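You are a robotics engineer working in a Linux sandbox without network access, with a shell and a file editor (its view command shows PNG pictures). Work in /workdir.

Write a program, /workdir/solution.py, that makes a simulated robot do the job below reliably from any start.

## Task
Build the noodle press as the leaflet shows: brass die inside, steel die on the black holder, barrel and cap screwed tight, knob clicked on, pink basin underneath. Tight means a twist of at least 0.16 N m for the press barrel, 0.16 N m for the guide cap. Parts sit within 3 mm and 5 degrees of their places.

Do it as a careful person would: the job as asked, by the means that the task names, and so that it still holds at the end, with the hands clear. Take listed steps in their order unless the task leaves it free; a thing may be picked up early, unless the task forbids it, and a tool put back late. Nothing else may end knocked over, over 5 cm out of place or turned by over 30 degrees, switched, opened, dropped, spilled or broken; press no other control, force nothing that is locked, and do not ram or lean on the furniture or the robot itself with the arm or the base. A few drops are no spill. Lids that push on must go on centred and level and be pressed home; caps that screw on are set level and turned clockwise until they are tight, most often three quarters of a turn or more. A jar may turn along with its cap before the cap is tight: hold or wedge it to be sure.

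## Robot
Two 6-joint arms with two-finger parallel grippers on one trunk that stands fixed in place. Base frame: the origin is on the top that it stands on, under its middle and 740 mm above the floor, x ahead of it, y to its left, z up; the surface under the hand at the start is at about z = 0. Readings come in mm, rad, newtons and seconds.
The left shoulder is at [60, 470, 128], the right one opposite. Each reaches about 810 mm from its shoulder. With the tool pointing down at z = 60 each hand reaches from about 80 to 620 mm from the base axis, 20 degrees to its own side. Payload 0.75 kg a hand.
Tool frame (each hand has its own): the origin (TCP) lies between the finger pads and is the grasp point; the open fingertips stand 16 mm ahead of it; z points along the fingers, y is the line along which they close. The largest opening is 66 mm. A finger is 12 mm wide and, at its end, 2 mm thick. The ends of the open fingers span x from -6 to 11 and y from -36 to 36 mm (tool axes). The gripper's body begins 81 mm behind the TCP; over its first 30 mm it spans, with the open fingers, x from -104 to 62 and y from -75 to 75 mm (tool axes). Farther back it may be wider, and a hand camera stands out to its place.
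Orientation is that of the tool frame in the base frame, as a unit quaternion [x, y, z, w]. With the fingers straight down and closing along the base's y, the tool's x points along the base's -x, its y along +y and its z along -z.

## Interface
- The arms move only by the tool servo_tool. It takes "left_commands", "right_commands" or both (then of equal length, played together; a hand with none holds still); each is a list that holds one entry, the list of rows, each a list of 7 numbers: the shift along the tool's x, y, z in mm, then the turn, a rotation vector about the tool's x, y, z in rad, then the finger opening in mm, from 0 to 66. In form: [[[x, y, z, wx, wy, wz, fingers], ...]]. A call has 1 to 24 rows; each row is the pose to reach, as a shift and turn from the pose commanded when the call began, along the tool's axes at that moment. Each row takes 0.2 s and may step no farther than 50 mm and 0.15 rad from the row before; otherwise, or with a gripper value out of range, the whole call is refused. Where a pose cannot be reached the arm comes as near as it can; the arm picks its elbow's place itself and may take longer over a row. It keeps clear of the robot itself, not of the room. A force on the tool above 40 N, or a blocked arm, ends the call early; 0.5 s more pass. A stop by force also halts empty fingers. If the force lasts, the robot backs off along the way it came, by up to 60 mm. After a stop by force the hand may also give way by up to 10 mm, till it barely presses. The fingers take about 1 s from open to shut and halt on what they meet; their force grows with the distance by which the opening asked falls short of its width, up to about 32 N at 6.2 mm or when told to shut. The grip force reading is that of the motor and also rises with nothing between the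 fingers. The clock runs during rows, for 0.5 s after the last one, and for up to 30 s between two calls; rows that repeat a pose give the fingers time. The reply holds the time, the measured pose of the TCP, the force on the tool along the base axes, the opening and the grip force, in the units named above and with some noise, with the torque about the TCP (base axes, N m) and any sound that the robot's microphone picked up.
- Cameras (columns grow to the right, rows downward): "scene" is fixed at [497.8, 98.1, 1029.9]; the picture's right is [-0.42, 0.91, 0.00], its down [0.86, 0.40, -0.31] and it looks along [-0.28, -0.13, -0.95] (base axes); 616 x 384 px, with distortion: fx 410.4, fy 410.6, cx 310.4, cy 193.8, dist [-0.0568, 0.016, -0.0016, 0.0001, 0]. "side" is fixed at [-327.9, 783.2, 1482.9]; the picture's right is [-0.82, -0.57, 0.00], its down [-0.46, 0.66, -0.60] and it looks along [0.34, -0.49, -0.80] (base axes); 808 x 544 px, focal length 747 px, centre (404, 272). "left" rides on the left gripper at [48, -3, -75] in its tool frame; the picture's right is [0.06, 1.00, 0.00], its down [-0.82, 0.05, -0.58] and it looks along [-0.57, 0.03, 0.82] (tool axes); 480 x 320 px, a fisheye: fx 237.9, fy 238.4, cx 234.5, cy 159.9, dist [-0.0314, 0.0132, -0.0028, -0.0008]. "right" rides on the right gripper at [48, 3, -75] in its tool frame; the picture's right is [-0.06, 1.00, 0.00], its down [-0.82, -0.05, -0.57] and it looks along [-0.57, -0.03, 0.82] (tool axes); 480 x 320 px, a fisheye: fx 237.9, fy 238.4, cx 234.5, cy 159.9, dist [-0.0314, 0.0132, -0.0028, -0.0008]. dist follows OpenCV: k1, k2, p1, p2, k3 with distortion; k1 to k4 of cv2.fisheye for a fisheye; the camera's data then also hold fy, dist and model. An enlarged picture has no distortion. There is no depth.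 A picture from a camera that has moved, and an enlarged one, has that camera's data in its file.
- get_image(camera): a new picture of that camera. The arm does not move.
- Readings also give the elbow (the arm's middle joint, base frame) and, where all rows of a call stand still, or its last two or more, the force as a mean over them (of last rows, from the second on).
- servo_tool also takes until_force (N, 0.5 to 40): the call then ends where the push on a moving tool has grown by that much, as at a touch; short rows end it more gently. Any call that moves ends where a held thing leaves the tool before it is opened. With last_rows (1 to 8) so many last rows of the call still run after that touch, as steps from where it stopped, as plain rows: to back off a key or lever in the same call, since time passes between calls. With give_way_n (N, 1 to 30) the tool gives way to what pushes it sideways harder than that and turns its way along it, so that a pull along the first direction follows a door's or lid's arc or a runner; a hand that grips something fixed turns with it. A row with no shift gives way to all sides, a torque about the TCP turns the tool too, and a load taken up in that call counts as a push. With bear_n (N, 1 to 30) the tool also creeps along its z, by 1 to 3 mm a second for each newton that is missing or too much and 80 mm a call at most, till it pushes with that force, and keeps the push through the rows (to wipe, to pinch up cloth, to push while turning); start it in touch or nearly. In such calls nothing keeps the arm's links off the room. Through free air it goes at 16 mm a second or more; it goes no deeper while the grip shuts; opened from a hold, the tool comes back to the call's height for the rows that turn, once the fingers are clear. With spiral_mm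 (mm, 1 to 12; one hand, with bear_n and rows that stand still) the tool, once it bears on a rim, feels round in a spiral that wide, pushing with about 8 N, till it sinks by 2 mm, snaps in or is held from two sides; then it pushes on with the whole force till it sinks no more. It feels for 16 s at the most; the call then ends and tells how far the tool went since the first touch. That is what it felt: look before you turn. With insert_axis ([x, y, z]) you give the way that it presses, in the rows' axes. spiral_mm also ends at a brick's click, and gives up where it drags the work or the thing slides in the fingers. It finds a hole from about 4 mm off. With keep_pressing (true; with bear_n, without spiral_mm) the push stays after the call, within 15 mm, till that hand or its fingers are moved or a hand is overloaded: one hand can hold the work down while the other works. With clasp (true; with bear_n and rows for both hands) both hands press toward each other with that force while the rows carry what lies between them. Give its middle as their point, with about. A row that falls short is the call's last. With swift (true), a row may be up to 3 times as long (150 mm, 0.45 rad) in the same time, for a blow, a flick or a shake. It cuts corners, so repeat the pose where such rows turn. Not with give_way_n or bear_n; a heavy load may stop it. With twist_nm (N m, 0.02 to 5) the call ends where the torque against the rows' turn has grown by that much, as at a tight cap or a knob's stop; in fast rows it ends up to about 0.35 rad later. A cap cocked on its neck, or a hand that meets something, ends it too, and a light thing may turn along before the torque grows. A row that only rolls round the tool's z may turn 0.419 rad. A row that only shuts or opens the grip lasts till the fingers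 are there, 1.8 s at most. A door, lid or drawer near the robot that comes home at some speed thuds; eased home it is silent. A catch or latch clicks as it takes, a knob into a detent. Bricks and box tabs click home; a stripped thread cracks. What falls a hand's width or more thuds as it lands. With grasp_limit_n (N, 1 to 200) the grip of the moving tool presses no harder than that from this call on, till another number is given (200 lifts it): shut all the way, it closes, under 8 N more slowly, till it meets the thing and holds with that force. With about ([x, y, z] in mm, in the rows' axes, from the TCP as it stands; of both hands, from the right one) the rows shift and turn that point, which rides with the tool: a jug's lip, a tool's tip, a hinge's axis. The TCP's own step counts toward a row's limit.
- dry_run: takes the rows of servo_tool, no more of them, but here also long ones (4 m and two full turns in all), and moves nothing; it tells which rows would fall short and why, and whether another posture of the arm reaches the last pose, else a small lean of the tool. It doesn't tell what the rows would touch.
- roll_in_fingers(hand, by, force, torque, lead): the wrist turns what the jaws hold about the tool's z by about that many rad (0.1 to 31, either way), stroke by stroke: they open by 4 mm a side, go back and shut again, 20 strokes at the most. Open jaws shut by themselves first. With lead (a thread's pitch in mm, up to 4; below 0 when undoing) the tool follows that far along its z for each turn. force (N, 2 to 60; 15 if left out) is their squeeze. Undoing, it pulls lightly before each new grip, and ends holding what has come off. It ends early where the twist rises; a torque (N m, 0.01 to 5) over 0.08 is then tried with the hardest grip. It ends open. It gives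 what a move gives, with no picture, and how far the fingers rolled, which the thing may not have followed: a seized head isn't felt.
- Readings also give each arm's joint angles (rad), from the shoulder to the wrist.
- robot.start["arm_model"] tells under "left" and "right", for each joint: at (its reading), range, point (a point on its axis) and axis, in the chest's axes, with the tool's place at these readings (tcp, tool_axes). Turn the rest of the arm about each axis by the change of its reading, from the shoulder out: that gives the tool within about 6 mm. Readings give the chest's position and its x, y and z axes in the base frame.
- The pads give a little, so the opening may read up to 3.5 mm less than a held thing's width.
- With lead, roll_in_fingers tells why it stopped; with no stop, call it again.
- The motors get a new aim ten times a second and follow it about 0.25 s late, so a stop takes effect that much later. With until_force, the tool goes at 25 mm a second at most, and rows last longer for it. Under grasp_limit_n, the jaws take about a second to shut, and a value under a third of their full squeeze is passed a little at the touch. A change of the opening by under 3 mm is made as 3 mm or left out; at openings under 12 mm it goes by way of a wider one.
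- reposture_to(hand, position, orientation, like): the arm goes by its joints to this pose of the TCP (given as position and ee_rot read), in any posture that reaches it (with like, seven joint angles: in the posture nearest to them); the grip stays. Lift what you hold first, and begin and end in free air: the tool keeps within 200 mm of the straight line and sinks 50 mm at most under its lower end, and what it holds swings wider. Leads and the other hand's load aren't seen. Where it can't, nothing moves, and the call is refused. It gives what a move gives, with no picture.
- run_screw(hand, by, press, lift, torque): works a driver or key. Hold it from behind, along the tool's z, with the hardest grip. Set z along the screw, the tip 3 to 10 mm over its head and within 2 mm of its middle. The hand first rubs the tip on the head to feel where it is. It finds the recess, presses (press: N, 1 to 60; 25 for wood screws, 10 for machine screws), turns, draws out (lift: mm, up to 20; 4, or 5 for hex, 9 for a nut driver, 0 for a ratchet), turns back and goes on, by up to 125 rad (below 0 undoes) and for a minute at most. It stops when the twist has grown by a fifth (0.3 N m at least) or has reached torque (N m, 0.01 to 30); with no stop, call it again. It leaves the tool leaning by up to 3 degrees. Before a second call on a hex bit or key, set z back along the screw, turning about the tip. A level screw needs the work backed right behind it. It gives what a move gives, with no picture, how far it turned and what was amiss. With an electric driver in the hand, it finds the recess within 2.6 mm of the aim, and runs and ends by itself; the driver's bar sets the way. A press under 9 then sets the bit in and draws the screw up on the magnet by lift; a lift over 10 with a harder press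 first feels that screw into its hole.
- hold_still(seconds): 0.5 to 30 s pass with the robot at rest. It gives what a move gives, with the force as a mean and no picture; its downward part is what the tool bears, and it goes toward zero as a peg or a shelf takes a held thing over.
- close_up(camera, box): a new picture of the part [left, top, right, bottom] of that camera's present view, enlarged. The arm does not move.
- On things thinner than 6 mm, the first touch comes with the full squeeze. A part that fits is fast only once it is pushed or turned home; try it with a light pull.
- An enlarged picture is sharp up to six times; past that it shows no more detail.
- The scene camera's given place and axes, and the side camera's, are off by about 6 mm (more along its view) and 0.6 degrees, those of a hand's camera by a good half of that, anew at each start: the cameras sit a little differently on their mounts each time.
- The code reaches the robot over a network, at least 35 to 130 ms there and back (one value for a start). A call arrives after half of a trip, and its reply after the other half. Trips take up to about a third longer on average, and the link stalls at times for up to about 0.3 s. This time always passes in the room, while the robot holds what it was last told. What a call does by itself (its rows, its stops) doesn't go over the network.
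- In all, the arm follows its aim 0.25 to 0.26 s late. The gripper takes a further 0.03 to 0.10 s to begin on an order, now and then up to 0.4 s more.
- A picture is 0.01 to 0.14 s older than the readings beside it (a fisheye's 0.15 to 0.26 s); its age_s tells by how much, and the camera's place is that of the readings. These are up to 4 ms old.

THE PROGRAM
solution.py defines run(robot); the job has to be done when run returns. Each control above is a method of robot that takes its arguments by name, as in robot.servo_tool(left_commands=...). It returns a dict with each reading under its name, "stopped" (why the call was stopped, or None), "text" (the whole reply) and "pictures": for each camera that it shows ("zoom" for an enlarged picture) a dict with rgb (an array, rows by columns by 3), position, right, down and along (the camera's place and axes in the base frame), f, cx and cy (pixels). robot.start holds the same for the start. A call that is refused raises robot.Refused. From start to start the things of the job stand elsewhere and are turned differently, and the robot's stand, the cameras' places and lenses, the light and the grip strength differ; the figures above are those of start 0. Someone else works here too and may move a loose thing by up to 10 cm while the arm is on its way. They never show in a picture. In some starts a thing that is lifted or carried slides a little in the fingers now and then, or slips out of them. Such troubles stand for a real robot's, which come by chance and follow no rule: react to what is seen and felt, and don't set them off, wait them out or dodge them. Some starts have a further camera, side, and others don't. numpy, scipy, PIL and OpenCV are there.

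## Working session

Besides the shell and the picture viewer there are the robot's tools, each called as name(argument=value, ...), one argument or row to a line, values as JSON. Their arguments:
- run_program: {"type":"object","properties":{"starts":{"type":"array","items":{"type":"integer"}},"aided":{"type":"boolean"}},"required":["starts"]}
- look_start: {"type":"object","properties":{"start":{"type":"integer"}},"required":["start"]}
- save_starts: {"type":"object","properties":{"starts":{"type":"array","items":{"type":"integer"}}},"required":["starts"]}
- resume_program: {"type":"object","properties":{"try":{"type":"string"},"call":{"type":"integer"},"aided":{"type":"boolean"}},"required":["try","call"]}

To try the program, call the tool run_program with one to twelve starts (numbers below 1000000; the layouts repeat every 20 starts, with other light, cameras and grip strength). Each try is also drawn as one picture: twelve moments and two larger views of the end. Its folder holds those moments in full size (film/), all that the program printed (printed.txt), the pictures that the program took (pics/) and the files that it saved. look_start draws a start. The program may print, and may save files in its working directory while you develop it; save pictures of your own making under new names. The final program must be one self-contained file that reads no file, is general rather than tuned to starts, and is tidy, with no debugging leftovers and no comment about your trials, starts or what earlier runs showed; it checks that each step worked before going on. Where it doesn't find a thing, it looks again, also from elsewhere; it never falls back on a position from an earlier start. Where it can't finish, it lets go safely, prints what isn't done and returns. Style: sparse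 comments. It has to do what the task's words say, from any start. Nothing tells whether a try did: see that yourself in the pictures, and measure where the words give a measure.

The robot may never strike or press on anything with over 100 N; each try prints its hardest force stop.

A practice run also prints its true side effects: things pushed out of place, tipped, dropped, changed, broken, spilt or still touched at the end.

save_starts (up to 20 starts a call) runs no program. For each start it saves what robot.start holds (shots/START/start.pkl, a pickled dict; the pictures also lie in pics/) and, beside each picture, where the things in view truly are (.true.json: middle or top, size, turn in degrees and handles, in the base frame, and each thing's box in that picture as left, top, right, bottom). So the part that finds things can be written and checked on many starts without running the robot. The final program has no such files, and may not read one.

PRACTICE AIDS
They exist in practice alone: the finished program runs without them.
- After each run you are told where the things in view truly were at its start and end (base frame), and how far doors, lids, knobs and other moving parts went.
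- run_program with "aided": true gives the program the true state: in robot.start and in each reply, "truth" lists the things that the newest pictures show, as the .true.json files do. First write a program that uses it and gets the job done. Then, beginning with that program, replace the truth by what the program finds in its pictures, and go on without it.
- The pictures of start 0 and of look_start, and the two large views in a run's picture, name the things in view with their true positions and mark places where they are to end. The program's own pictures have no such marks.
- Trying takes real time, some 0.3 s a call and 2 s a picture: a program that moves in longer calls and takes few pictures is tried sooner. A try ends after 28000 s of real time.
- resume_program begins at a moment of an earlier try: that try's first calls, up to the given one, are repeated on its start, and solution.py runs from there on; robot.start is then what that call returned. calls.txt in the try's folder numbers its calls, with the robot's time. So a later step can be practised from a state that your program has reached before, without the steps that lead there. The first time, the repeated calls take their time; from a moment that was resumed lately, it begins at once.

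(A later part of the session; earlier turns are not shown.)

```bash
cd /workdir && cat src/a_geom.py src/b_view.py
```

```text
"""Builds the rice noodle press: basin, two dies, barrel, plunger, cap and knob. Units: mm, rad, N."""
from contextlib import suppress
from itertools import chain
from typing import NamedTuple

import cv2
import numpy as np
from scipy.ndimage import gaussian_filter1d
from scipy.spatial.distance import cdist
from scipy.spatial.transform import Rotation

X, Y, Z = np.eye(3)
DEG = np.pi / 180


class Trouble(Exception):
    """A step did not go as planned."""


# ---------------------------------------------------------------- geometry

def unit(v):
    return v / (np.linalg.norm(v, axis=-1, keepdims=True) + 1e-12)


def rot(v):
    return cv2.Rodrigues(np.asarray(v, float))[0]


def rotvec(R):
    return Rotation.from_matrix(R[:3, :3]).as_rotvec()


def frame(p=(0, 0, 0), R=np.eye(3)):
    T = np.eye(4)
    T[:3, :3], T[:3, 3] = R, p
    return T


def inv(T):
    return frame(-T[:3, :3].T @ T[:3, 3], T[:3, :3].T)


def carry(T, P):
    return np.asarray(P, float) @ T[:3, :3].T + T[:3, 3]


def shifted(T, d):
    return frame(d) @ T


def turned(T, w, about):
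    R = rot(w)
    return frame(about - R @ about, R) @ T


def swing(a, b):
    """The shortest rotation vector from direction a to direction b."""
    n = np.cross(a, b)
    return unit(n) * np.arctan2(np.linalg.norm(n), np.dot(a, b))


def tilt(T):
    return np.arccos(np.clip(T[2, 2], -1, 1))


def wrap(a):
    return (a + np.pi) % (2 * np.pi) - np.pi


def heading(a):
    return np.array([np.cos(a), np.sin(a), 0])


# Solids are functions that give the signed distance of points.

def cylinder(T, r, z0, z1):
    Ti = inv(T)

    def distance(P):
        Q = carry(Ti, P)
        a = np.hypot(Q[..., 0], Q[..., 1]) - r
        b = np.maximum(z0 - Q[..., 2], Q[..., 2] - z1)
        return np.hypot(np.maximum(a, 0), np.maximum(b, 0)) + np.minimum(np.maximum(a, b), 0)
    return distance


def turned_solid(T, profile):
    """A convex profile, (r, z) from top to bottom, turned about z."""
    Ti, profile = inv(T), np.array(profile, float)
    normals = unit(np.diff(profile, axis=0)[:, ::-1] * [-1, 1])
    offsets = (normals * profile[:-1]).sum(1)

    def distance(P):
        Q = carry(Ti, P)
        r, z = np.hypot(Q[..., 0], Q[..., 1]), Q[..., 2]
        return np.max([profile[-1, 1] - z, z - profile[0, 1], *(a * r + b * z - c for (a, b), c in zip(normals, offsets))], axis=0)
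    return distance


def box(T, low, high):
    Ti, low, high = inv(T), np.array(low), np.array(high)

    def distance(P):
        Q = carry(Ti, P)
        d = np.moveaxis(np.maximum(low - Q, Q - high), -1, 0).copy()
        return np.sqrt((np.maximum(d, 0) ** 2).sum(0)) + np.minimum(d.max(0), 0)
    return distance


def convex(T, faces):
    """Faces are pairs of a point and an outward normal."""
    Ti = inv(T)
    N = unit(np.array([n for _, n in faces], float))
    D = (N * np.array([p for p, _ in faces])).sum(1)
    N, D = N @ Ti[:3, :3], D - N @ Ti[:3, 3]
    return lambda P: np.max([P @ n - d for n, d in zip(N, D)], axis=0)


def distance(solids, P):
    d = np.full(np.shape(P)[:-1], 1e3)
    for solid in solids:
        d = np.minimum(d, solid(P))
    return d


def hidden(solids, P, eye, margin):
    if not len(P):
        return np.zeros(0, bool)
    middle, width = P.mean(0), np.linalg.norm(P - P.mean(0), axis=1).max() + 12
    ray = np.linspace(middle, eye, int(np.linalg.norm(eye - middle) / 20) + 2)
    solids = [solid for solid in solids if solid(ray).min() < width]
    way = eye - P
    steps = np.minimum(1.5 + 400 * np.linspace(0, 1, 56) ** 1.8, np.linalg.norm(way, axis=1, keepdims=True) - 15)
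    return distance(solids, P[:, None] + unit(way)[:, None] * steps[..., None]).min(1) < margin
# ---------------------------------------------------------------- pictures

def camera_frame(pic):
    return frame(pic["position"], Rotation.from_matrix(np.array([pic["right"], pic["down"], pic["along"]]).T).as_matrix())


class View:
    """A picture with its camera's pose; a hand's picture also has the tool's pose and the fingers."""

    def __init__(self, pic, T=None, tool=None, fingers=()):
        self.pic, self.rgb, self.tool, self.fingers = pic, pic["rgb"], tool, list(fingers)
        self.T = camera_frame(pic) if T is None else T
        self.size = np.array(self.rgb.shape[1::-1])
        log = np.log(self.rgb.astype(np.float32) + 12)
        self.tones = np.dstack([log.mean(2), log[..., 0] - log[..., 1], log[..., 1] - log[..., 2]])

    @property
    def eye(self):
        return self.T[:3, 3]

    def project(self, P):
        pic = self.pic
        x, y, z = np.moveaxis(carry(inv(self.T), P), -1, 0)
        if pic.get("model") == "fisheye":
            r = np.hypot(x, y) + 1e-9
            t = np.minimum(np.arctan2(r, z), 1.6)
            k = t * np.polyval([*pic["dist"][::-1], 1], t * t) / r
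            x, y = x * k, y * k
        else:
            x, y = np.clip(x / np.maximum(z, 1), -9, 9), np.clip(y / np.maximum(z, 1), -9, 9)
            if pic.get("model") == "radial":
                k1, k2, p1, p2, k3 = pic["dist"]
                r2 = np.minimum(x * x + y * y, 2)
                k = np.polyval([k3, k2, k1, 1], r2)
                x, y = (x * k + 2 * p1 * x * y + p2 * (r2 + 2 * x * x),
                        y * k + 2 * p2 * x * y + p1 * (r2 + 2 * y * y))
        return np.stack([pic["f"] * x + pic["cx"], pic.get("fy", pic["f"]) * y + pic["cy"]], -1) - 0.5

    def inside(self, uv, border=3):
        (w, h), u, v = self.size / 2, uv[..., 0] + 0.5, uv[..., 1] + 0.5
        ok = (np.abs(u - w) < w - border) & (np.abs(v - h) < h - border)
        return ok & (np.hypot(u - w, v - h) < 0.97 * w - border) if self.pic.get("model") == "fisheye" else ok

    def scale(self, P):
        """Pixels per mm at a point."""
        across = unit(np.cross(P - self.eye, self.T[:3, 1]))
        return float(np.linalg.norm(self.project(P + across) - self.project(P)))

    def sample(self, uv, image=None):
        uv = uv.astype(np.float32)
        image = self.tones if image is None else image
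        return cv2.remap(image, uv[..., 0], uv[..., 1], cv2.INTER_LINEAR, borderMode=cv2.BORDER_REPLICATE)


def close_up(robot, camera, view, P, half):
    middle = np.clip(view.project(P), half, view.size - half)
    return robot.close_up(camera=camera, box=[*map(float, middle - half), *map(float, middle + half)])["pictures"]["zoom"]


class FixedCamera:
    def __init__(self, robot, name):
        self.robot, self.name, self.correction = robot, name, np.eye(4)
        self.before = self.now = None

    def view(self, pic):
        view = View(pic, self.correction @ camera_frame(pic))
        view.camera = self
        return view

    def look(self):
        return self.view(self.robot.get_image(camera=self.name)["pictures"][self.name])

    def zoom(self, view, P, radius):
        half = np.clip(radius * view.scale(P), view.size[1] / 12, view.size[1] / 2)
        return self.view(close_up(self.robot, self.name, view, P, half * view.size / view.size[1]))


# Colours as the red and warm tones by which they differ from the table's wood.
COLOURS = {"wood": (0, 0), "brass": (0.04, 0.42), "steel": (-0.17, -0.3), "walnut": (0.14, -0.08), "pink": (0.19, -0.3), "red": (0.62, -0.3)}


def table_grid(x, y, z, step):
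    a, b = np.meshgrid(np.arange(*x, step), np.arange(*y, step), indexing="ij")
    return np.stack([a, b, np.full(a.shape, z)], -1).astype(float)


def colour_share(view, P, colour):
    """How much each of the points shows a colour."""
    uv = view.project(table_grid((-60, 560), (-560, 560), 0, 10))
    tones = view.sample(uv)[view.inside(uv)]
    if len(tones) < 20:
        return np.zeros(P.shape[:-1])
    tones = tones[tones[:, 2] > np.percentile(tones[:, 2], 80) - 0.15]
    uv = view.project(P)
    tones = view.sample(uv) - np.median(tones, axis=0)
    likely = {name: np.exp(-np.hypot((tones[..., 1] - red) / 0.03, (tones[..., 2] - warm) / 0.06)) for name, (red, warm) in COLOURS.items()}
    return likely[colour] / (sum(likely.values()) + 1e-30) * np.clip((tones[..., 0] + 1.3) / 0.4, 0, 1) * view.inside(uv)


def peaks(score, least, apart, most):
    tops = np.argwhere((score == cv2.dilate(score, np.ones((2 * apart + 1,) * 2))) & (score > least))
    found = []
    for top in sorted(tops, key=lambda top: -score[tuple(top)]):
        if all(np.abs(top - other).max() > apart for other in found):
            found.append(tuple(top))
    return found[:most]


def change(view, before, P):
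    """How much each of the points looks different from an earlier view."""
    difference = cv2.GaussianBlur(view.tones - before.tones, (0, 0), 0.8)
    difference = np.linalg.norm(difference - np.median(difference, axis=(0, 1)), axis=2)
    return np.clip(view.sample(view.project(P), cv2.dilate(difference, np.ones((3, 3)))) / 0.1 - 0.7, 0, 1)


def dark(view, P):
    """Which of the points show the robot's black, or a like tone."""
    return view.sample(view.project(P))[..., 0] < np.median(view.tones[..., 0]) - 0.65


def blobs(view, before, colour, z, inner, outer, step=3):
    """Places at a height where a patch of a colour lies, wider than the inner and narrower than the outer
    radius. With an earlier view, a new patch of another colour counts too: bare steel mirrors the table."""
    P = table_grid((-130, 720), (-570, 600), z, step)
    share = colour_share(view, P, colour)
    if before:
        share = np.maximum(change(view, before, P) * (0.5 + 0.5 * share), 0.35 * share)
    r = np.hypot(*np.mgrid[-40:41, -40:41]) * step
    disc, rim = r <= inner, (r > outer) & (r < outer + 9)
    score = cv2.filter2D(share.astype(np.float32), -1, disc / disc.sum() - rim / rim.sum())
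    return [P[i] for i in peaks(score, 0.15 if before else 0.22, int(outer / step * 0.7), 14 if before else 6)]


# An edge model is an array of rows: point, tangent, outward direction, and the weights of the three
# tones (bright, red, warm) that are higher inside. With no weights any contrast counts.
ANY = np.zeros(3)
BRIGHT, RED, WARM = np.eye(3)


def edge_rows(P, tangent, out, tone):
    return np.hstack([P, *(np.broadcast_to(a, P.shape) for a in (tangent, out, tone))])


def ring(centre, r, tone=ANY, n=60):
    a = (np.arange(n) + 0.5) * 2 * np.pi / n
    out = np.stack([np.cos(a), np.sin(a), 0 * a], 1)
    return edge_rows(np.asarray(centre) + r * out, np.cross(Z, out), out, tone)


def line(a, b, out, tone=ANY, step=6):
    a, b = np.array(a, float), np.array(b, float)
    n = max(1, int(np.linalg.norm(b - a) / step))
    return edge_rows(a + (np.arange(n)[:, None] + 0.5) / n * (b - a), unit(b - a), np.array(out, float), tone)


def facing(E, eye):
    return ((eye - E[:, :3]) * E[:, 6:9]).sum(1) > 0


def lathe(profile, eye, creases=(), tone=ANY, centre=(0, 0, 0), step=2.2):
    """The outline of a convex turned shape, (r, z) from top to bottom, and the listed creases."""
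    eye = eye - centre
    profile = np.array(profile, float)
    d = np.diff(profile, axis=0)
    normals = np.vstack([[0, 1], unit(np.stack([-d[:, 1], d[:, 0]], 1)), [0, -1]])
    n = int(np.clip(2 * np.pi * profile[:, 0].max() / step, 16, 110))
    parts = []
    for i, (r, z) in enumerate(profile):
        E = ring((0, 0, z), r, tone, n)
        sight = eye - E[:, :3]
        sight = np.stack([(sight * E[:, 6:9]).sum(1), sight[:, 2]], 1)
        above, below = sight @ normals[i] > 0, sight @ normals[i + 1] > 0
        mean = normals[i] + normals[i + 1]
        E[:, 6:9] = E[:, 6:9] * mean[0] + Z * mean[1]
        E[above & below, 9:] = 0
        parts.append(E[(above != below) | (above & below & (i in creases))])
    far, bearing = np.hypot(*eye[:2]) + 1e-6, np.arctan2(eye[1], eye[0])
    for (r0, z0), (r1, z1), (nr, nz) in zip(profile, profile[1:], normals[1:]):
        c = (r0 - nz / max(nr, 1e-6) * (eye[2] - z0)) / far
        if abs(c) < 1 and np.hypot(r1 - r0, z1 - z0) > step:
            for side in (1, -1):
                u = heading(bearing + side * np.arccos(c))
                parts.append(line(u * r0 + Z * z0, u * r1 + Z * z1, u * nr + Z * nz, tone, step))
    E = np.vstack(parts)
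    E[:, :3] += centre
    return E


def image_edges(view, E, T):
    P = carry(T, E[:, :3])
    uv = view.project(P)
    along = unit(view.project(P + 0.2 * E[:, 3:6] @ T[:3, :3].T) - uv)
    normal = along[:, ::-1] * [1, -1]
    outward = ((view.project(P + 0.2 * E[:, 6:9] @ T[:3, :3].T) - uv) * normal).sum(1)
    return P, uv, along, normal * np.where(outward < 0, -1, 1)[:, None]


def contrast(drop, tone):
    return np.where(tone.any(-1), np.einsum("...k,...k", drop, tone), np.sqrt(np.einsum("...k,...k", drop, drop)))


def seek_edges(view, E, T, reach):
    """For each model point the four best edges along its normal: their offsets and strengths."""
    P, uv, along, normal = image_edges(view, E, T)
    s = np.arange(-reach - 3, reach + 3.01, 0.5)
    grid = uv[:, None] + s[:, None] * normal[:, None]
    tones = sum(view.sample(grid + k * along[:, None]) for k in (-2, -1, 0, 1, 2)) / 5
    score = contrast(-2 * gaussian_filter1d(tones, 1.8, axis=1, order=1), E[:, None, 9:])
    a, b, c = score[:, :-2], score[:, 1:-1], score[:, 2:]
    s = s[1:-1]
    peak = (b >= a) & (b > c) & (b > 0.012) & (np.abs(s) <= reach)
    k = np.arange(len(E))[:, None], np.argsort(-b * peak * np.exp(-(s / reach) ** 2), axis=1)[:, :4]
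    offset = s[k[1]] + 0.25 * (a[k] - c[k]) / np.minimum(a[k] - 2 * b[k] + c[k], -1e-9)
    strength = peak[k] * np.tanh(b[k] / 0.04)
    strength *= (b[k] / (b[k].max(1, keepdims=True) + 1e-9)).clip(0, 1) ** 0.3
    return P, uv, normal, np.where(peak[k], offset, 0), strength


def visible_edges(view, model, T, others):
    eye = carry(inv(T), view.eye)
    E = model.edges(eye)
    P = carry(T, E[:, :3])
    foreshortened = np.linalg.norm(np.cross(unit(E[:, :3] - eye), E[:, 3:6]), axis=1) < np.arange(len(E)) * 0.618 % 1
    keep = view.inside(view.project(P)) & ~foreshortened
    keep[keep] = ~hidden(model.solids(T), P[keep], view.eye, -0.7)
    keep[keep] = ~hidden([*others, *view.fingers], P[keep], view.eye, 0.8)
    return E[keep]


def slide(view, model, T, others, reach):
    """Shifts a model across the line of sight, by up to reach mm, to where its edges match best."""
    E = visible_edges(view, model, T, others)
    if len(E) < 12:
        return T, 0.0
    E = E[::len(E) // 120 + 1]
    P, uv, _, normal = image_edges(view, E, T)
    middle = P.mean(0)
    pixels = reach * view.scale(middle)
    step = max(1.0, pixels / 16)
    soft = cv2.GaussianBlur(view.tones, (0, 0), 0.8 * step)
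    a = np.arange(-pixels, pixels + 0.01, step)
    shifts = np.stack(np.meshgrid(a, a), -1).reshape(-1, 2)
    at = uv + shifts[:, None]
    drop = view.sample(at - step * normal, soft) - view.sample(at + step * normal, soft)
    score = (np.tanh(contrast(drop, E[:, 9:]) / 0.2) * view.inside(at)).mean(1)
    best = (score - 0.03 * (shifts ** 2).sum(1) / pixels ** 2).argmax()
    sight = unit(middle - view.eye)
    across = unit(np.cross(view.T[:3, 1], sight))
    plane = np.array([across, np.cross(sight, across)])
    J = view.project(middle + plane) - view.project(middle)
    return shifted(T, np.linalg.solve(J.T, shifts[best]) @ plane), float(score[best])


def consensus(J, offsets, strength, soft, off, spread, draws):
    """The small motion that the most edges agree on, from random draws of edges, and its information."""
    prior = np.diag(spread ** -2.0)
    J, offsets, n = J / soft[:, None], offsets / soft[:, None], np.arange(len(J))

    def gains(x, widen=1.0):
        return strength / (1 + ((offsets - (x @ J.T)[..., None]) / widen) ** 2) ** 2

    def merit(x):
        return gains(x).max(-1).sum(-1) - (((x + off) / spread) ** 2).sum(-1)

    starts = np.zeros((1, 6))
    if draws and strength.any():
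        random = np.random.default_rng(0)
        chance = strength.max(1) * (((J @ np.linalg.inv(J.T @ J + prior)) * J).sum(1) + 3 / len(J))
        i = random.choice(len(J), (draws, 7), p=chance / chance.sum())
        k = (strength[i] * random.random((draws, 7, 4))).argmax(-1)
        Jt = np.swapaxes(J[i], 1, 2)
        x = np.linalg.solve(Jt @ J[i] + prior, Jt @ offsets[i, k][..., None] - (prior @ off)[:, None])[..., 0]
        starts = np.vstack([starts, x[np.argsort(-merit(x))[:8]]])
    results = []
    for x in starts:
        for widen in (2, 1.4, 1, 1, 1):
            gain = gains(x, widen)
            k = gain.argmax(1)
            Jw = 0.25 * J.T * gain[n, k]
            x = np.linalg.solve(Jw @ J + prior, Jw @ offsets[n, k] - prior @ off)
        results.append((x, Jw @ J))
    return max(results, key=lambda result: merit(result[0]))


class Fit(NamedTuple):
    pose: np.ndarray
    share: float
    information: np.ndarray

    def doubted(self, by):
        return self._replace(share=self.share - by)


def fit(views, model, T, spread, reaches, others=(), axes=np.eye(3), prior=None):
    """Fits a model's edges to pictures, seeking within each reach (mm) in turn. spread (mm, rad, along
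    axes) tells how far it may lie from the prior. share is the part of the edges that match, those that
    fall on one another counted once."""
    prior = T if prior is None else prior
    for reach in reaches:
        pivot, found = carry(T, model.middle), []
        for view in views:
            E = visible_edges(view, model, T, others)
            if len(E) >= 4:
                scale = view.scale(carry(T, E[:, :3].mean(0)))
                pixels = max(2.0, reach * scale)
                P, uv, normal, offsets, strength = seek_edges(view, E, T, pixels)
                G = np.stack([((view.project(P + 0.1 * e) - uv) * normal).sum(1) * 10 for e in np.eye(3)], 1)
                found.append((np.hstack([G @ axes, np.cross(P - pivot, G) @ axes]), offsets, strength,
                              np.full(len(E), max(0.6, pixels / 5)), np.full(len(E), max(0.9, 0.3 * scale)), uv))
        if sum(len(part[0]) for part in found) < 20:
            return Fit(T, 0.0, np.zeros((6, 6)))
        J, offsets, strength, soft, near, uv = map(np.concatenate, zip(*found))
        off = np.r_[(pivot - carry(prior, model.middle)) @ axes, rotvec(T @ inv(prior)) @ axes]
        x, information = consensus(J, offsets, strength, soft, off, np.array(spread, float), 500 * (reach > 1.6))
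        T = shifted(turned(T, axes @ x[3:], pivot), axes @ x[:3])
    matches = (np.sqrt(strength) * (np.abs(offsets - (J @ x)[:, None]) < near[:, None])).max(1)
    return Fit(T, float(np.average(matches, weights=1 / (cdist(uv, uv) < 1.6 * near).sum(1))), information)
```

```bash
cd /workdir && cat src/c_models.py src/d_arm.py
```

```text
# ---------------------------------------------------------------- models

ORIGIN = np.eye(4)
NECK, HOLDER, PITCH = np.array([0, 0, 93.0]), np.array([35, -108, 18.0]), 2.0


class Stand:
    """The origin lies on the table, under the neck. Parts that are screwed tight count as its own."""
    middle = np.array([10, -20, 40.0])

    def __init__(self):
        self.fixed = []

    def edges(self, eye):
        parts = []
        for (x0, x1, y0, y1), tone in (((-99.8, 119.7, -139.6, 84.8), -RED - WARM), ((-65, -45, -130, -70), BRIGHT)):
            for a, b, out in (((x0, y0), (x0, y1), -X), ((x1, y0), (x1, y1), X), ((x0, y0), (x1, y0), -Y), ((x0, y1), (x1, y1), Y)):
                E = line((*a, 4), (*b, 4), out, tone, 8)
                parts.append(E if tone is BRIGHT else E[~facing(E, eye)])
        disc = lathe([(36.7, 84), (36.7, 75.7)], eye, tone=RED, step=3.5)
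        neck = ring((0, 0, 93), 20.9, -RED, 40)
        parts += [disc[disc[:, 0] < 24], neck[~facing(neck, eye)],
                  lathe([(20.7, 18), (20.7, 4)], eye, tone=-BRIGHT, centre=HOLDER * [1, 1, 0], step=4)]
        arm = [line((105.2, -33.5, 84), (105.2, 33.5, 84), X, RED)]
        for s in (1, -1):
            arm += [line((82, 33.5 * s, 84), (30, 22 * s, 84), (-0.2, s, 0), RED, 5), line((82, 33.5 * s, 84), (105, 33.5 * s, 84), s * Y, RED, 5)]
        for part in self.fixed:
            parts.append(part.edges(eye - part.tight * Z)[::2] + np.eye(12)[2] * part.tight)
        return np.vstack(parts + [E[~facing(E, eye)] for E in arm])

    def solids(self, T):
        return [box(T, (-100, -140, 0), (120, 85, 4)), box(T, (79, -34, 0), (105.3, 34, 84)),
                convex(T, [((0, 0, 84), Z), ((0, 0, 75.7), -Z), ((0, 0, 0), -X), ((82, 0, 0), X),
                           ((30, 22, 0), (-0.223, 1, 0)), ((30, -22, 0), (-0.223, -1, 0))]),
                cylinder(T, 36.7, 75.7, 84), cylinder(T, 21, 84, 93), cylinder(T @ frame(HOLDER), 20.8, -14, 0),
                cylinder(T @ frame((42, 47.5, 0)), 4.5, 0, 19), cylinder(T @ frame((42, -47.5, 0)), 4.5, 0, 19),
                *(solid for part in self.fixed for solid in part.solids(T @ frame(part.tight * Z)))]

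    def keep_free(self, T):
        """The room in which the basin is brought in."""
        return box(T, (-110, -150, 0), (130, 150, 200))


class Leaflet:
    """The origin lies on the table, under its middle. It faces -x and stands before a wall."""
    middle = np.array([-60, 0, 50.0])

    def edges(self, eye):
        return np.vstack([line((-94, -210, 1), (-94, 210, 1), -X, -WARM, 10),
                          *(line((-94, 210 * s, 2), (-10, 210 * s, 146), s * Y, -WARM, 6) for s in (1, -1))])

    def solids(self, T, half=214):
        return [convex(T, [((-99, 0, 0), (-265, 0, 152)), ((100, 0, 0), (265, 0, 30)), ((0, 0, 270), Z), ((0, half, 0), Y), ((0, -half, 0), -Y)]),
                convex(frame(T[:3, 3]), [((100, 0, 0), -X)])]


class Fingers:
    """In the tool's frame."""
    middle = np.zeros(3)

    def __init__(self, width):
        self.half = width / 2

    def edges(self, eye):
        lines = (((0, 0, 16), (8, 0, 16), Z), ((-2.05, 0.26, 14), (-23.33, 6.2, -45), -X), ((8.86, 3, 14), (15.7, 17.9, -20), X))
        return np.vstack([line((a + self.half * Y) * [1, s, 1], (b + self.half * Y) * [1, s, 1], out, -BRIGHT, 1.2)
                          for a, b, out in lines for s in (1, -1)])

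    def solids(self, T):
        return []

    def shape(self, T):
        return [box(T, (-110, -80, -150), (30, 80, -62)),
                *(convex(T, [((0, 0, 16.5), Z), ((0, 0, -85), -Z), ((-1.7, 0, 16), (-1, 0, 0.36)), ((10, 0, 16), (1, 0, 0.2)),
                             ((0, s * self.half, 16), (0, -s, -0.08)), ((0, s * (self.half + 2.5), 16), (0, s, 0.46))]) for s in (1, -1))]


def robot_solids():
    return [cylinder(ORIGIN, 48, -5, 115), cylinder(ORIGIN, 24, 0, 1000),
            *(cylinder(frame((60, y, 0)), 100, -5, 165) for y in (470, -470)),
            *(box(frame((60, y, 0)), (-185, -45, -5), (0, 45, 75)) for y in (470, -470))]


def table(P):
    return P[..., 2]
# ---------------------------------------------------------------- arms

DOWN, TIP = np.diag([-1.0, 1, -1]), np.array([4, 0, 16.0])
LOW = np.array([-0.95, -1.75, 0.5, -2.95, 0.25, -2.95])
HIGH = np.array([1.315, 1.18, 3.0, 2.95, 2.15, 2.95])
# Each joint's dead band (rad): unloaded, and for each N m that it bears; its sag under the arm and under a load.
FRICTION, BINDING = np.array([4.7, 2.6, 3.5, 3.2, 2.6, 5.6]) / 1000, np.array([0, 1.12, 1.12, 1, 1, 0]) / 1000
SAG, GIVE = np.array([0, 2.3, 2.1, 6, 6, 0]) / 1000, np.array([0, 6, 6, 20, 20, 20]) / 1000


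def attitude(yaw, lean=0.0, side=0.0):
    """Fingers down, leaning toward the heading yaw; the camera looks that way too."""
    return rot(yaw * Z) @ rot(-lean * Y) @ rot(side * X) @ DOWN


def spin(axis, a):
    return Rotation.from_rotvec(np.multiply.outer(np.ravel(a), axis)).as_matrix().reshape(np.shape(a) + (3, 3))


def forward(q):
    """The tool's poses and the elbow's places, from the shoulder."""
    upper = spin(Z, q[..., 0]) @ spin(Y, q[..., 1])
    fore = upper @ spin(Y, q[..., 2])
    elbow = upper @ [59.55, 0, 300]
    T = np.tile(np.eye(4), q.shape[:-1] + (1, 1))
    T[..., :3, :3] = fore @ spin(Z, q[..., 3]) @ spin(Y, q[..., 4]) @ spin(Z, q[..., 5])
    T[..., :3, 3] = elbow + 300 * fore[..., 2] + 199.7 * T[..., :3, 2]
    return T, elbow


def backward(T):
    """The joint angles; out of reach the elbow comes out straight."""
    x, y, z = np.moveaxis(T[..., :3, 3] - 199.7 * T[..., :3, 2], -1, 0)
    upper, kink = np.hypot(59.55, 300), np.arctan2(59.55, 300)
    bend = np.arccos(np.clip((x * x + y * y + z * z - upper ** 2 - 300 ** 2) / (600 * upper), -1, 1))
    waist = np.arctan2(y, x)
    shoulder = np.arctan2(np.hypot(x, y), z) - np.arctan2(300 * np.sin(bend), upper + 300 * np.cos(bend)) - kink
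    M = np.swapaxes(spin(Z, waist) @ spin(Y, shoulder + bend + kink), -1, -2) @ T[..., :3, :3]
    return np.stack([waist, shoulder, bend + kink, np.arctan2(M[..., 1, 2], M[..., 0, 2]),
                     np.arccos(np.clip(M[..., 2, 2], -1, 1)), np.arctan2(M[..., 2, 1], -M[..., 2, 0])], -1)


def between(A, B, n):
    d, w = B[:3, 3] - A[:3, 3], rotvec(B @ inv(A))
    return np.array([frame(A[:3, 3] + k * d, rot(k * w) @ A[:3, :3]) for k in np.arange(1, n + 1) / n])


def gap(A, B):
    return np.linalg.norm(B[:3, 3] - A[:3, 3]), np.linalg.norm(rotvec(B @ inv(A)))


def hand_balls(width):
    """Balls (x, y, z, radius) that cover the hand."""
    balls = []
    for z in (16, 8, 0, -10, -22, -36, -50, -64):
        k = 16 - z
        balls += [(x, s * (width / 2 + y), z, 1 + k / 14) for s in (1, -1) for x in (-1.2 - 0.36 * k, 4, 9.6 + 0.2 * k) for y in (0.1 * k, 2 + 0.44 * k)]
    balls += [(x, y, z, 20) for x in (-18, 18) for y in np.linspace(-62, 62, 6) for z in (-92, -112)]
    balls += [(x, y, z, 20) for x in (-50, -76, -102) for y in (-15, 15) for z in (-110, -135)]
    balls += [(52, 0, -79, 18), (45, 0, -105, 22)] + [(0, 0, z, 42) for z in (-140, -170, -200)]
    return np.array(balls)


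class Arm:
    """Poses and joint angles are the true ones, as the camera has calibrated them, unless named motor."""

    def __init__(self, robot, side):
        self.robot, self.side = robot, side
        self.shoulder = np.array([60, 470 if side == "left" else -470, 128.0])
        self.errors, self.trim, self.sightings, self.base_doubt = np.zeros(21), np.eye(4), [], 15
        self.read(robot.start)
        self.aim, self.opening, self.held, self.holding = self.motor_pose, 66.0, None, None
        self.usual = self.motor
        self.park = backward(frame((240, -0.04 * self.shoulder[1], 172), DOWN))
        self.bias, self.adrift = np.zeros(6), True
        camera = camera_frame(robot.start["pictures"][side])
        self.given_mount = frame((48, -2.9 * np.sign(self.shoulder[1]), -74.6), (inv(self.motor_pose) @ camera)[:3, :3])
        self.camera_shift = (camera - self.motor_pose @ self.given_mount)[:3, 3]
        self.before, self.snags = None, []
        self.mount, self.knows_fingers, self.heard_snap = self.given_mount, False, False

    def read(self, reply):
        self.reply, self.width = reply, reply[self.side + "_gripper_width"]
        self.motor_pose = frame(reply[self.side + "_position"], Rotation.from_quat(reply[self.side + "_ee_rot"]).as_matrix())
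        self.motor = backward(shifted(self.motor_pose, -self.shoulder))

    def corrected(self, motor, errors):
        return motor + errors[:6] + errors[6:12] * (motor - self.usual)

    def motor_for(self, q):
        return (q - self.errors[:6] + self.errors[6:12] * self.usual) / (1 + self.errors[6:12])

    def room(self, q):
        """How far a posture keeps from the joints' limits."""
        motor = self.motor_for(q) * [-np.sign(self.shoulder[1]), 1, 1, 1, 1, 1]
        return np.minimum(motor - LOW, HIGH - motor).min(-1)

    def wariness(self, q):
        """How near each posture comes to those in which something went wrong."""
        return sum(np.maximum(0, 1 - np.abs(q - snag).max(-1) / 0.4) for snag in self.snags) + np.zeros(q.shape[:-1])

    def base(self):
        return self.trim @ frame(self.shoulder + self.errors[12:15])

    def flange(self):
        return frame(self.errors[15:18], rot(self.errors[18:]))

    def pose_at(self, q):
        return self.base() @ forward(q)[0] @ self.flange()

    def joints_for(self, T):
        return backward(inv(self.base()) @ T @ inv(self.flange()))

    @property
    def joints(self):
        return self.corrected(self.motor, self.errors)

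    @property
    def pose(self):
        return self.pose_at(self.joints)

    @property
    def foot(self):
        """Where the held part's foot is."""
        return carry(self.pose, self.holding[:3, 3])

    @property
    def twist(self):
        """The torque with which the hand turns clockwise, seen from above."""
        return self.reply[self.side + "_moment"][2]

    @property
    def parked(self):
        return np.abs(self.joints - self.park).max() < 0.15

    def bearing(self, P):
        return np.arctan2(*(P - self.shoulder)[1::-1])

    def solid(self):
        T, elbow = forward(self.joints)
        wrist = carry(T, -199.7 * Z)
        centres = carry(self.base(), np.vstack([np.linspace(0 * Z, elbow, 6), np.linspace(elbow, wrist, 7), np.linspace(wrist, T[:3, 3], 4)]))
        radii = np.r_[np.full(13, 60), 70, 125, 100, 50]
        return lambda P: (np.linalg.norm(P[..., None, :] - centres, axis=-1) - radii).min(-1)

    # --- seeing

    def view(self, pic):
        motor = backward(shifted(camera_frame(pic) @ inv(self.given_mount), -self.shoulder - self.camera_shift))
        tool = self.pose_at(self.corrected(motor, self.errors))
        view = View(pic, tool @ self.mount, tool, Fingers(self.width).shape(tool))
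        view.camera = self
        self.motor = view.motor = motor
        return view

    def look(self):
        return self.view(self.robot.get_image(camera=self.side)["pictures"][self.side])

    def zoom(self, view, P, radius):
        return self.view(close_up(self.robot, self.side, view, P, np.clip(radius * view.scale(P), 40, 158) * np.ones(2)))

    def find_fingers(self, pic):
        """Measures where the camera sits on the hand."""
        view, fingers = View(pic, self.given_mount), Fingers(self.width)
        T = slide(view, fingers, ORIGIN, (), 8)[0]
        T, share, _ = fit([view], fingers, T, [4, 4, 5, 0.004, 0.004, 0.004], [6, 5, 3, 2, 1, 0.5], prior=ORIGIN)
        note("fingers", self.side, share, T[:3, 3])
        if share > 0.8:
            self.mount, self.knows_fingers = inv(T) @ self.given_mount, True

    def calibrate(self, view, seen, stand):
        """Fits the arm's errors to all views of the stand so far; what is left of the last is trimmed off."""
        doubt = np.linalg.inv(seen.information + np.diag(np.repeat([30, 0.1], 3) ** -2.0))
        weight = np.linalg.cholesky(np.linalg.inv(doubt + np.diag(np.repeat([0.4, 0.002], 3) ** 2))).T
        self.sightings.append((view.motor, inv(seen.pose) @ view.T, weight))
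        left = self.refit(stand)
        local = np.diag(np.repeat([2, 0.003], 3) ** 2)
        x = -local @ np.linalg.solve(local + doubt, left)
        self.trim = shifted(turned(ORIGIN, x[3:], carry(stand, Stand.middle)), x[:3])

    def refit(self, stand):
        motors, cameras, weights = map(np.array, zip(*self.sightings))
        cameras = stand @ cameras
        spread = np.repeat([0.04, 0.008, self.base_doubt, 0.8, 0.004], [6, 6, 3, 3, 3])
        spread[14] = 1.5

        def misses(x):
            e = x * spread
            T = frame(self.shoulder + e[12:15]) @ forward(self.corrected(motors, e))[0] @ frame(e[15:18], rot(e[18:])) @ self.mount
            turn = Rotation.from_matrix(T[:, :3, :3] @ np.swapaxes(cameras[:, :3, :3], 1, 2)).as_rotvec()
            return np.hstack([(T - cameras)[:, :3, 3] + np.cross(turn, carry(stand, Stand.middle) - cameras[:, :3, 3]), turn])

        def misfit(x):
            return np.r_[(weights @ misses(x)[..., None]).ravel(), x]

        x = self.errors / spread
        for step in range(4):
            r = misfit(x)
            J = np.stack([(misfit(x + 1e-4 * e) - r) / 1e-4 for e in np.eye(len(x))], 1)
            w = 1 / (1 + (r / 4) ** 2) if step and len(motors) > 4 else np.ones(len(r))
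            x = x - np.linalg.solve((J.T * w) @ J, (J.T * w) @ r)
        self.errors, self.trim = x * spread, np.eye(4)
        return misses(x)[-1]

    # --- moving

    def band(self, motor):
        """The middle and the half-width of the commands that leave the joints at rest."""
        T, elbow = forward(motor[..., None, :] + np.eye(7, 6) * 1e-4)
        own = elbow[..., 2] + 1.5 * T[..., 2, 3] - 210 * T[..., 2, 2]
        load = self.held.mass * (T[..., 2, :] @ self.holding @ np.r_[self.held.middle, 1]) if self.held else 0 * own
        own, load = (98.1 * (height[..., 6:] - height[..., :6]) for height in (own, load))
        return motor + self.bias - SAG * own - GIVE * load, FRICTION + BINDING * np.abs(own + load)

    def motor_poses(self, motor):
        return frame(self.shoulder) @ forward(np.array(motor))[0]

    def rezero(self):
        """Sets the commanded pose outright: rows are relative to it, and it isn't told."""
        aim = self.motor_poses(self.band(self.motor)[0])
        try:
            self.read(self.robot.reposture_to(hand=self.side, position=aim[:3, 3].tolist(), like=self.reply[self.side + "_joint angles"],
                                              orientation=Rotation.from_matrix(aim[:3, :3]).as_quat().tolist()))
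        except self.robot.Refused:
            return
        self.aim, self.adrift = self.motor_pose if self.reply["stopped"] else aim, False

    def send(self, aims, opening=None, **options):
        """Plays motor poses as rows. Returns why the call was stopped, or None."""
        self.opening = self.opening if opening is None else float(opening)
        far, angle = gap(self.aim, aims[0])
        aims = [*between(self.aim, aims[0], int(max(far / 45, angle / 0.14)) + 1), *aims[1:]][:24]
        rows = [[*map(float, D[:3, 3]), *map(float, rotvec(D)), self.opening] for D in inv(self.aim) @ np.array(aims)]
        before = self.motor_pose
        try:
            self.read(self.robot.servo_tool(**{self.side + "_commands": [rows]}, **options))
        except self.robot.Refused as refusal:
            raise Trouble(f"a move was refused: {refusal}") from refusal
        text = self.reply["text"]
        stopped = self.reply["stopped"] or ("out of reach" if "out of reach" in text else None)
        self.heard_snap |= "snap" in text or "click" in text
        if stopped:
            self.aim, self.adrift = self.motor_pose, True
        elif "bear_n" in options:
            self.aim, self.adrift = shifted(self.aim, (self.motor_pose - before)[:3, 3]), True
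        else:
            self.aim = aims[-1]
        if self.held and self.opening == 0 and ("left the tool" in text or self.width < self.held.across - 7):
            part, self.held = self.held, None
            part.last = carry(self.pose @ self.holding, part.middle)
            raise Trouble(f"the {part.name} slipped out of the fingers")
        return stopped

    def follow(self, path, rest=True, **options):
        """Follows joint angles row by row, leading each joint by its friction."""
        if self.adrift:
            self.rezero()
        motors = self.motor_for(np.array(path))
        middles, halves = self.band(motors)
        push, pushes = np.zeros(6), []
        for step in np.diff([self.motor, *motors], axis=0):
            push = np.clip(push + step / 0.0015, -1, 1)
            pushes.append(push)
        aims = list(middles + halves * pushes)
        aims = list(self.motor_poses(aims + [aims[-1], aims[-1], middles[-1]] if rest else aims))
        while aims:
            stopped = self.send(aims[:22], **options)
            if stopped:
                return stopped
            aims = aims[22:]

    def paced(self, corners, step=30):
        """Rows along straight lines in joint space, with a soft start and end."""
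        dense = np.vstack([np.linspace(a, b, 40) for a, b in zip(corners, corners[1:])])
        T = forward(dense)[0]
        turn = Rotation.from_matrix(T[1:, :3, :3] @ np.swapaxes(T[:-1, :3, :3], 1, 2)).magnitude()
        cost = np.max([np.linalg.norm(np.diff(T[:, :3, 3], axis=0), axis=1) / step, turn / 0.105,
                       np.abs(np.diff(dense, axis=0)).max(1) / 0.14], axis=0)
        s = np.r_[0, np.cumsum(cost + 1e-9)]
        n = int(s[-1]) + 3
        speed = np.minimum(1, np.minimum(np.arange(n) + 1, n - np.arange(n)) / 2.5)
        at = np.cumsum(speed) / speed.sum() * s[-1]
        return np.stack([np.interp(at, s, column) for column in dense.T], 1)

    def straight(self, T, step=12, **options):
        far, angle = gap(self.pose, T)
        path = self.joints_for(between(self.pose, T, int(max(far / step, angle / 0.07)) + 1))
        if self.room(path).min() < -0.12 or np.abs(np.diff([self.joints, *path], axis=0)).max() > 0.6:
            raise Trouble(f"the {self.side} arm can't reach that far")
        return self.follow(path, **options)

    def move(self, T, step=12):
        stopped = self.straight(T, step)
        if stopped:
            raise Trouble(f"the {self.side} arm was stopped: {stopped}")

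    def bear(self, force, rows, **options):
        """Creeps down till the hand pushes with a force."""
        return self.send([self.aim] * rows, bear_n=force, insert_axis=[*map(float, -self.pose[2, :3])], **options)

    def settle(self, T, point, across, height, tries=8):
        """Steps up to a pose till a point of the tool's frame is in its place. The wrist takes the last steps."""
        for _ in range(tries):
            miss, angle = carry(T, point) - carry(self.pose, point), gap(self.pose, T)[1]
            aside = np.hypot(*miss[:2])
            if aside < across and abs(miss[2]) < height and angle < 0.025:
                break
            if aside < 2.2 and abs(miss[2]) < height and angle < 0.016:
                J = ((self.pose_at(self.joints + 1e-4 * np.eye(6)[3:5]) - self.pose) @ np.r_[point, 1])[:, :2] / 1e-4
                step = np.linalg.solve(J @ J.T + 900 * np.eye(2), J @ miss[:2])
                goal = self.joints + np.r_[0, 0, 0, step, 0]
                stopped = self.follow([goal])
            else:
                goal = self.joints_for(T)
                stopped = self.straight(T)
            self.bias = np.clip(self.bias + 0.4 * (goal - self.joints), -0.006, 0.006)
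            if stopped:
                raise Trouble(f"the {self.side} arm was stopped: {stopped}")

    def grip(self, opening, **options):
        self.send([self.aim] * 2, opening, **options)

    def clearances(self, q, solids, balls):
        """How far each of the hand's balls, and eight along the forearm, stay from the solids at each posture."""
        T, elbow = forward(q)
        P = carry(self.flange(), balls[:, :3]) @ np.swapaxes(T[..., :3, :3], -1, -2) + T[..., None, :3, 3]
        k = np.linspace(0, 1, 9)[1:, None]
        wrist = T[..., :3, 3] - 199.7 * T[..., :3, 2]
        P = np.concatenate([P, elbow[..., None, :] * k + wrist[..., None, :] * (1 - k)], -2)
        return distance(solids, carry(self.base(), P)) - np.r_[balls[:, 3], np.full(8, 42)]

    def clearance(self, q, solids):
        balls = hand_balls(max(self.width, self.opening))
        if self.held:
            load = self.held.balls()
            balls = np.vstack([balls, np.c_[carry(self.holding, load[:, :3]), load[:, 3]]])
        return self.clearances(q, solids, balls).min(-1)

    def raised(self, q, height):
        T = shifted(self.pose_at(q), height * Z)
        wrist = carry(T, -199.7 * Z) - self.shoulder
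        inward = max(0, np.hypot(*wrist[:2]) - np.sqrt(max(590 ** 2 - wrist[2] ** 2, 0)))
        return self.joints_for(shifted(T, -inward * unit(wrist * [1, 1, 0])))

    def route(self, goal, solids):
        """The shortest way by joints, lifted at either end as need be, that keeps well clear; or None."""
        start, ways = self.joints, []
        for a, b in [(0, 0), *((a, b) for a in (0, 50, 120, 200, 300) for b in (0, 50, 120, 200, 300) if a or b)]:
            corners = [start, self.raised(start, a), self.raised(goal, b), goal]
            if self.room(np.array(corners[1:3])).min() > min(self.room(start), 0) - 0.02:
                ways.append(self.paced(corners))
        ends = self.clearance(np.array([start, goal]), solids)
        best = None
        for way in sorted(ways, key=len):
            P = self.pose_at(np.array([start, *way]))[:, :3, 3]
            wanted = np.minimum(25, np.minimum(ends[0] + 0.3 * np.linalg.norm(P - P[0], axis=1), ends[1] + 0.3 * np.linalg.norm(P - P[-1], axis=1)))
            lack = (wanted[1:] - self.clearance(way, solids)).max()
            if best is None or lack < best[0]:
                best = lack, way
            if lack < 2:
                break
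        return best[1] if best and best[0] < 14 else None

    def go(self, goal, solids):
        way = self.route(goal, solids)
        if way is None:
            raise Trouble(f"the {self.side} arm has no clear way")
        self.trim, self.bias = np.eye(4), np.zeros(6)
        stopped = self.follow(way)
        if stopped:
            raise Trouble(f"the {self.side} arm was stopped: {stopped}")

    def retreat(self, solids):
        """Draws the empty hand back by the way that gains the most room."""
        inward = unit((self.shoulder - self.pose[:3, 3]) * [1, 1, 0])
        shifts = [far * unit(lift * Z + draw * inward - self.pose[:3, 2]) for far in (25, 50) for lift in (0, 1) for draw in (0, 0.4, 1)]
        ways = [self.joints_for(between(self.pose, shifted(self.pose, d), 5)) for d in shifts]
        ways = [way for way in ways if self.room(way).min() > min(0, self.room(self.joints)) - 0.02]
        if ways:
            self.follow(max(ways, key=lambda way: np.minimum(self.clearance(way, solids), 25).sum()))

    def viewpoints(self, P, far, solids, leans=(0, 0.25, 0.5), sides=(0,)):
        """Clear postures from which the camera sees a point, just below the fingertips."""
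        R = np.array([attitude(self.bearing(P) + a, b, c) for a in np.arange(-2.4, 2.5, 0.3) for b in leans for c in sides])
        T = np.tile(np.eye(4), (len(R), 1, 1))
        T[:, :3, :3], T[:, :3, 3] = R, P - R @ (self.mount[:3, 3] + far * np.array([-0.33, 0, 0.944]))
        q = self.joints_for(T)
        q = q[(self.room(q) > 0.03) & (self.wariness(q) < 0.5)]
        return q[self.clearance(q, solids) > 20] if len(q) else q
```

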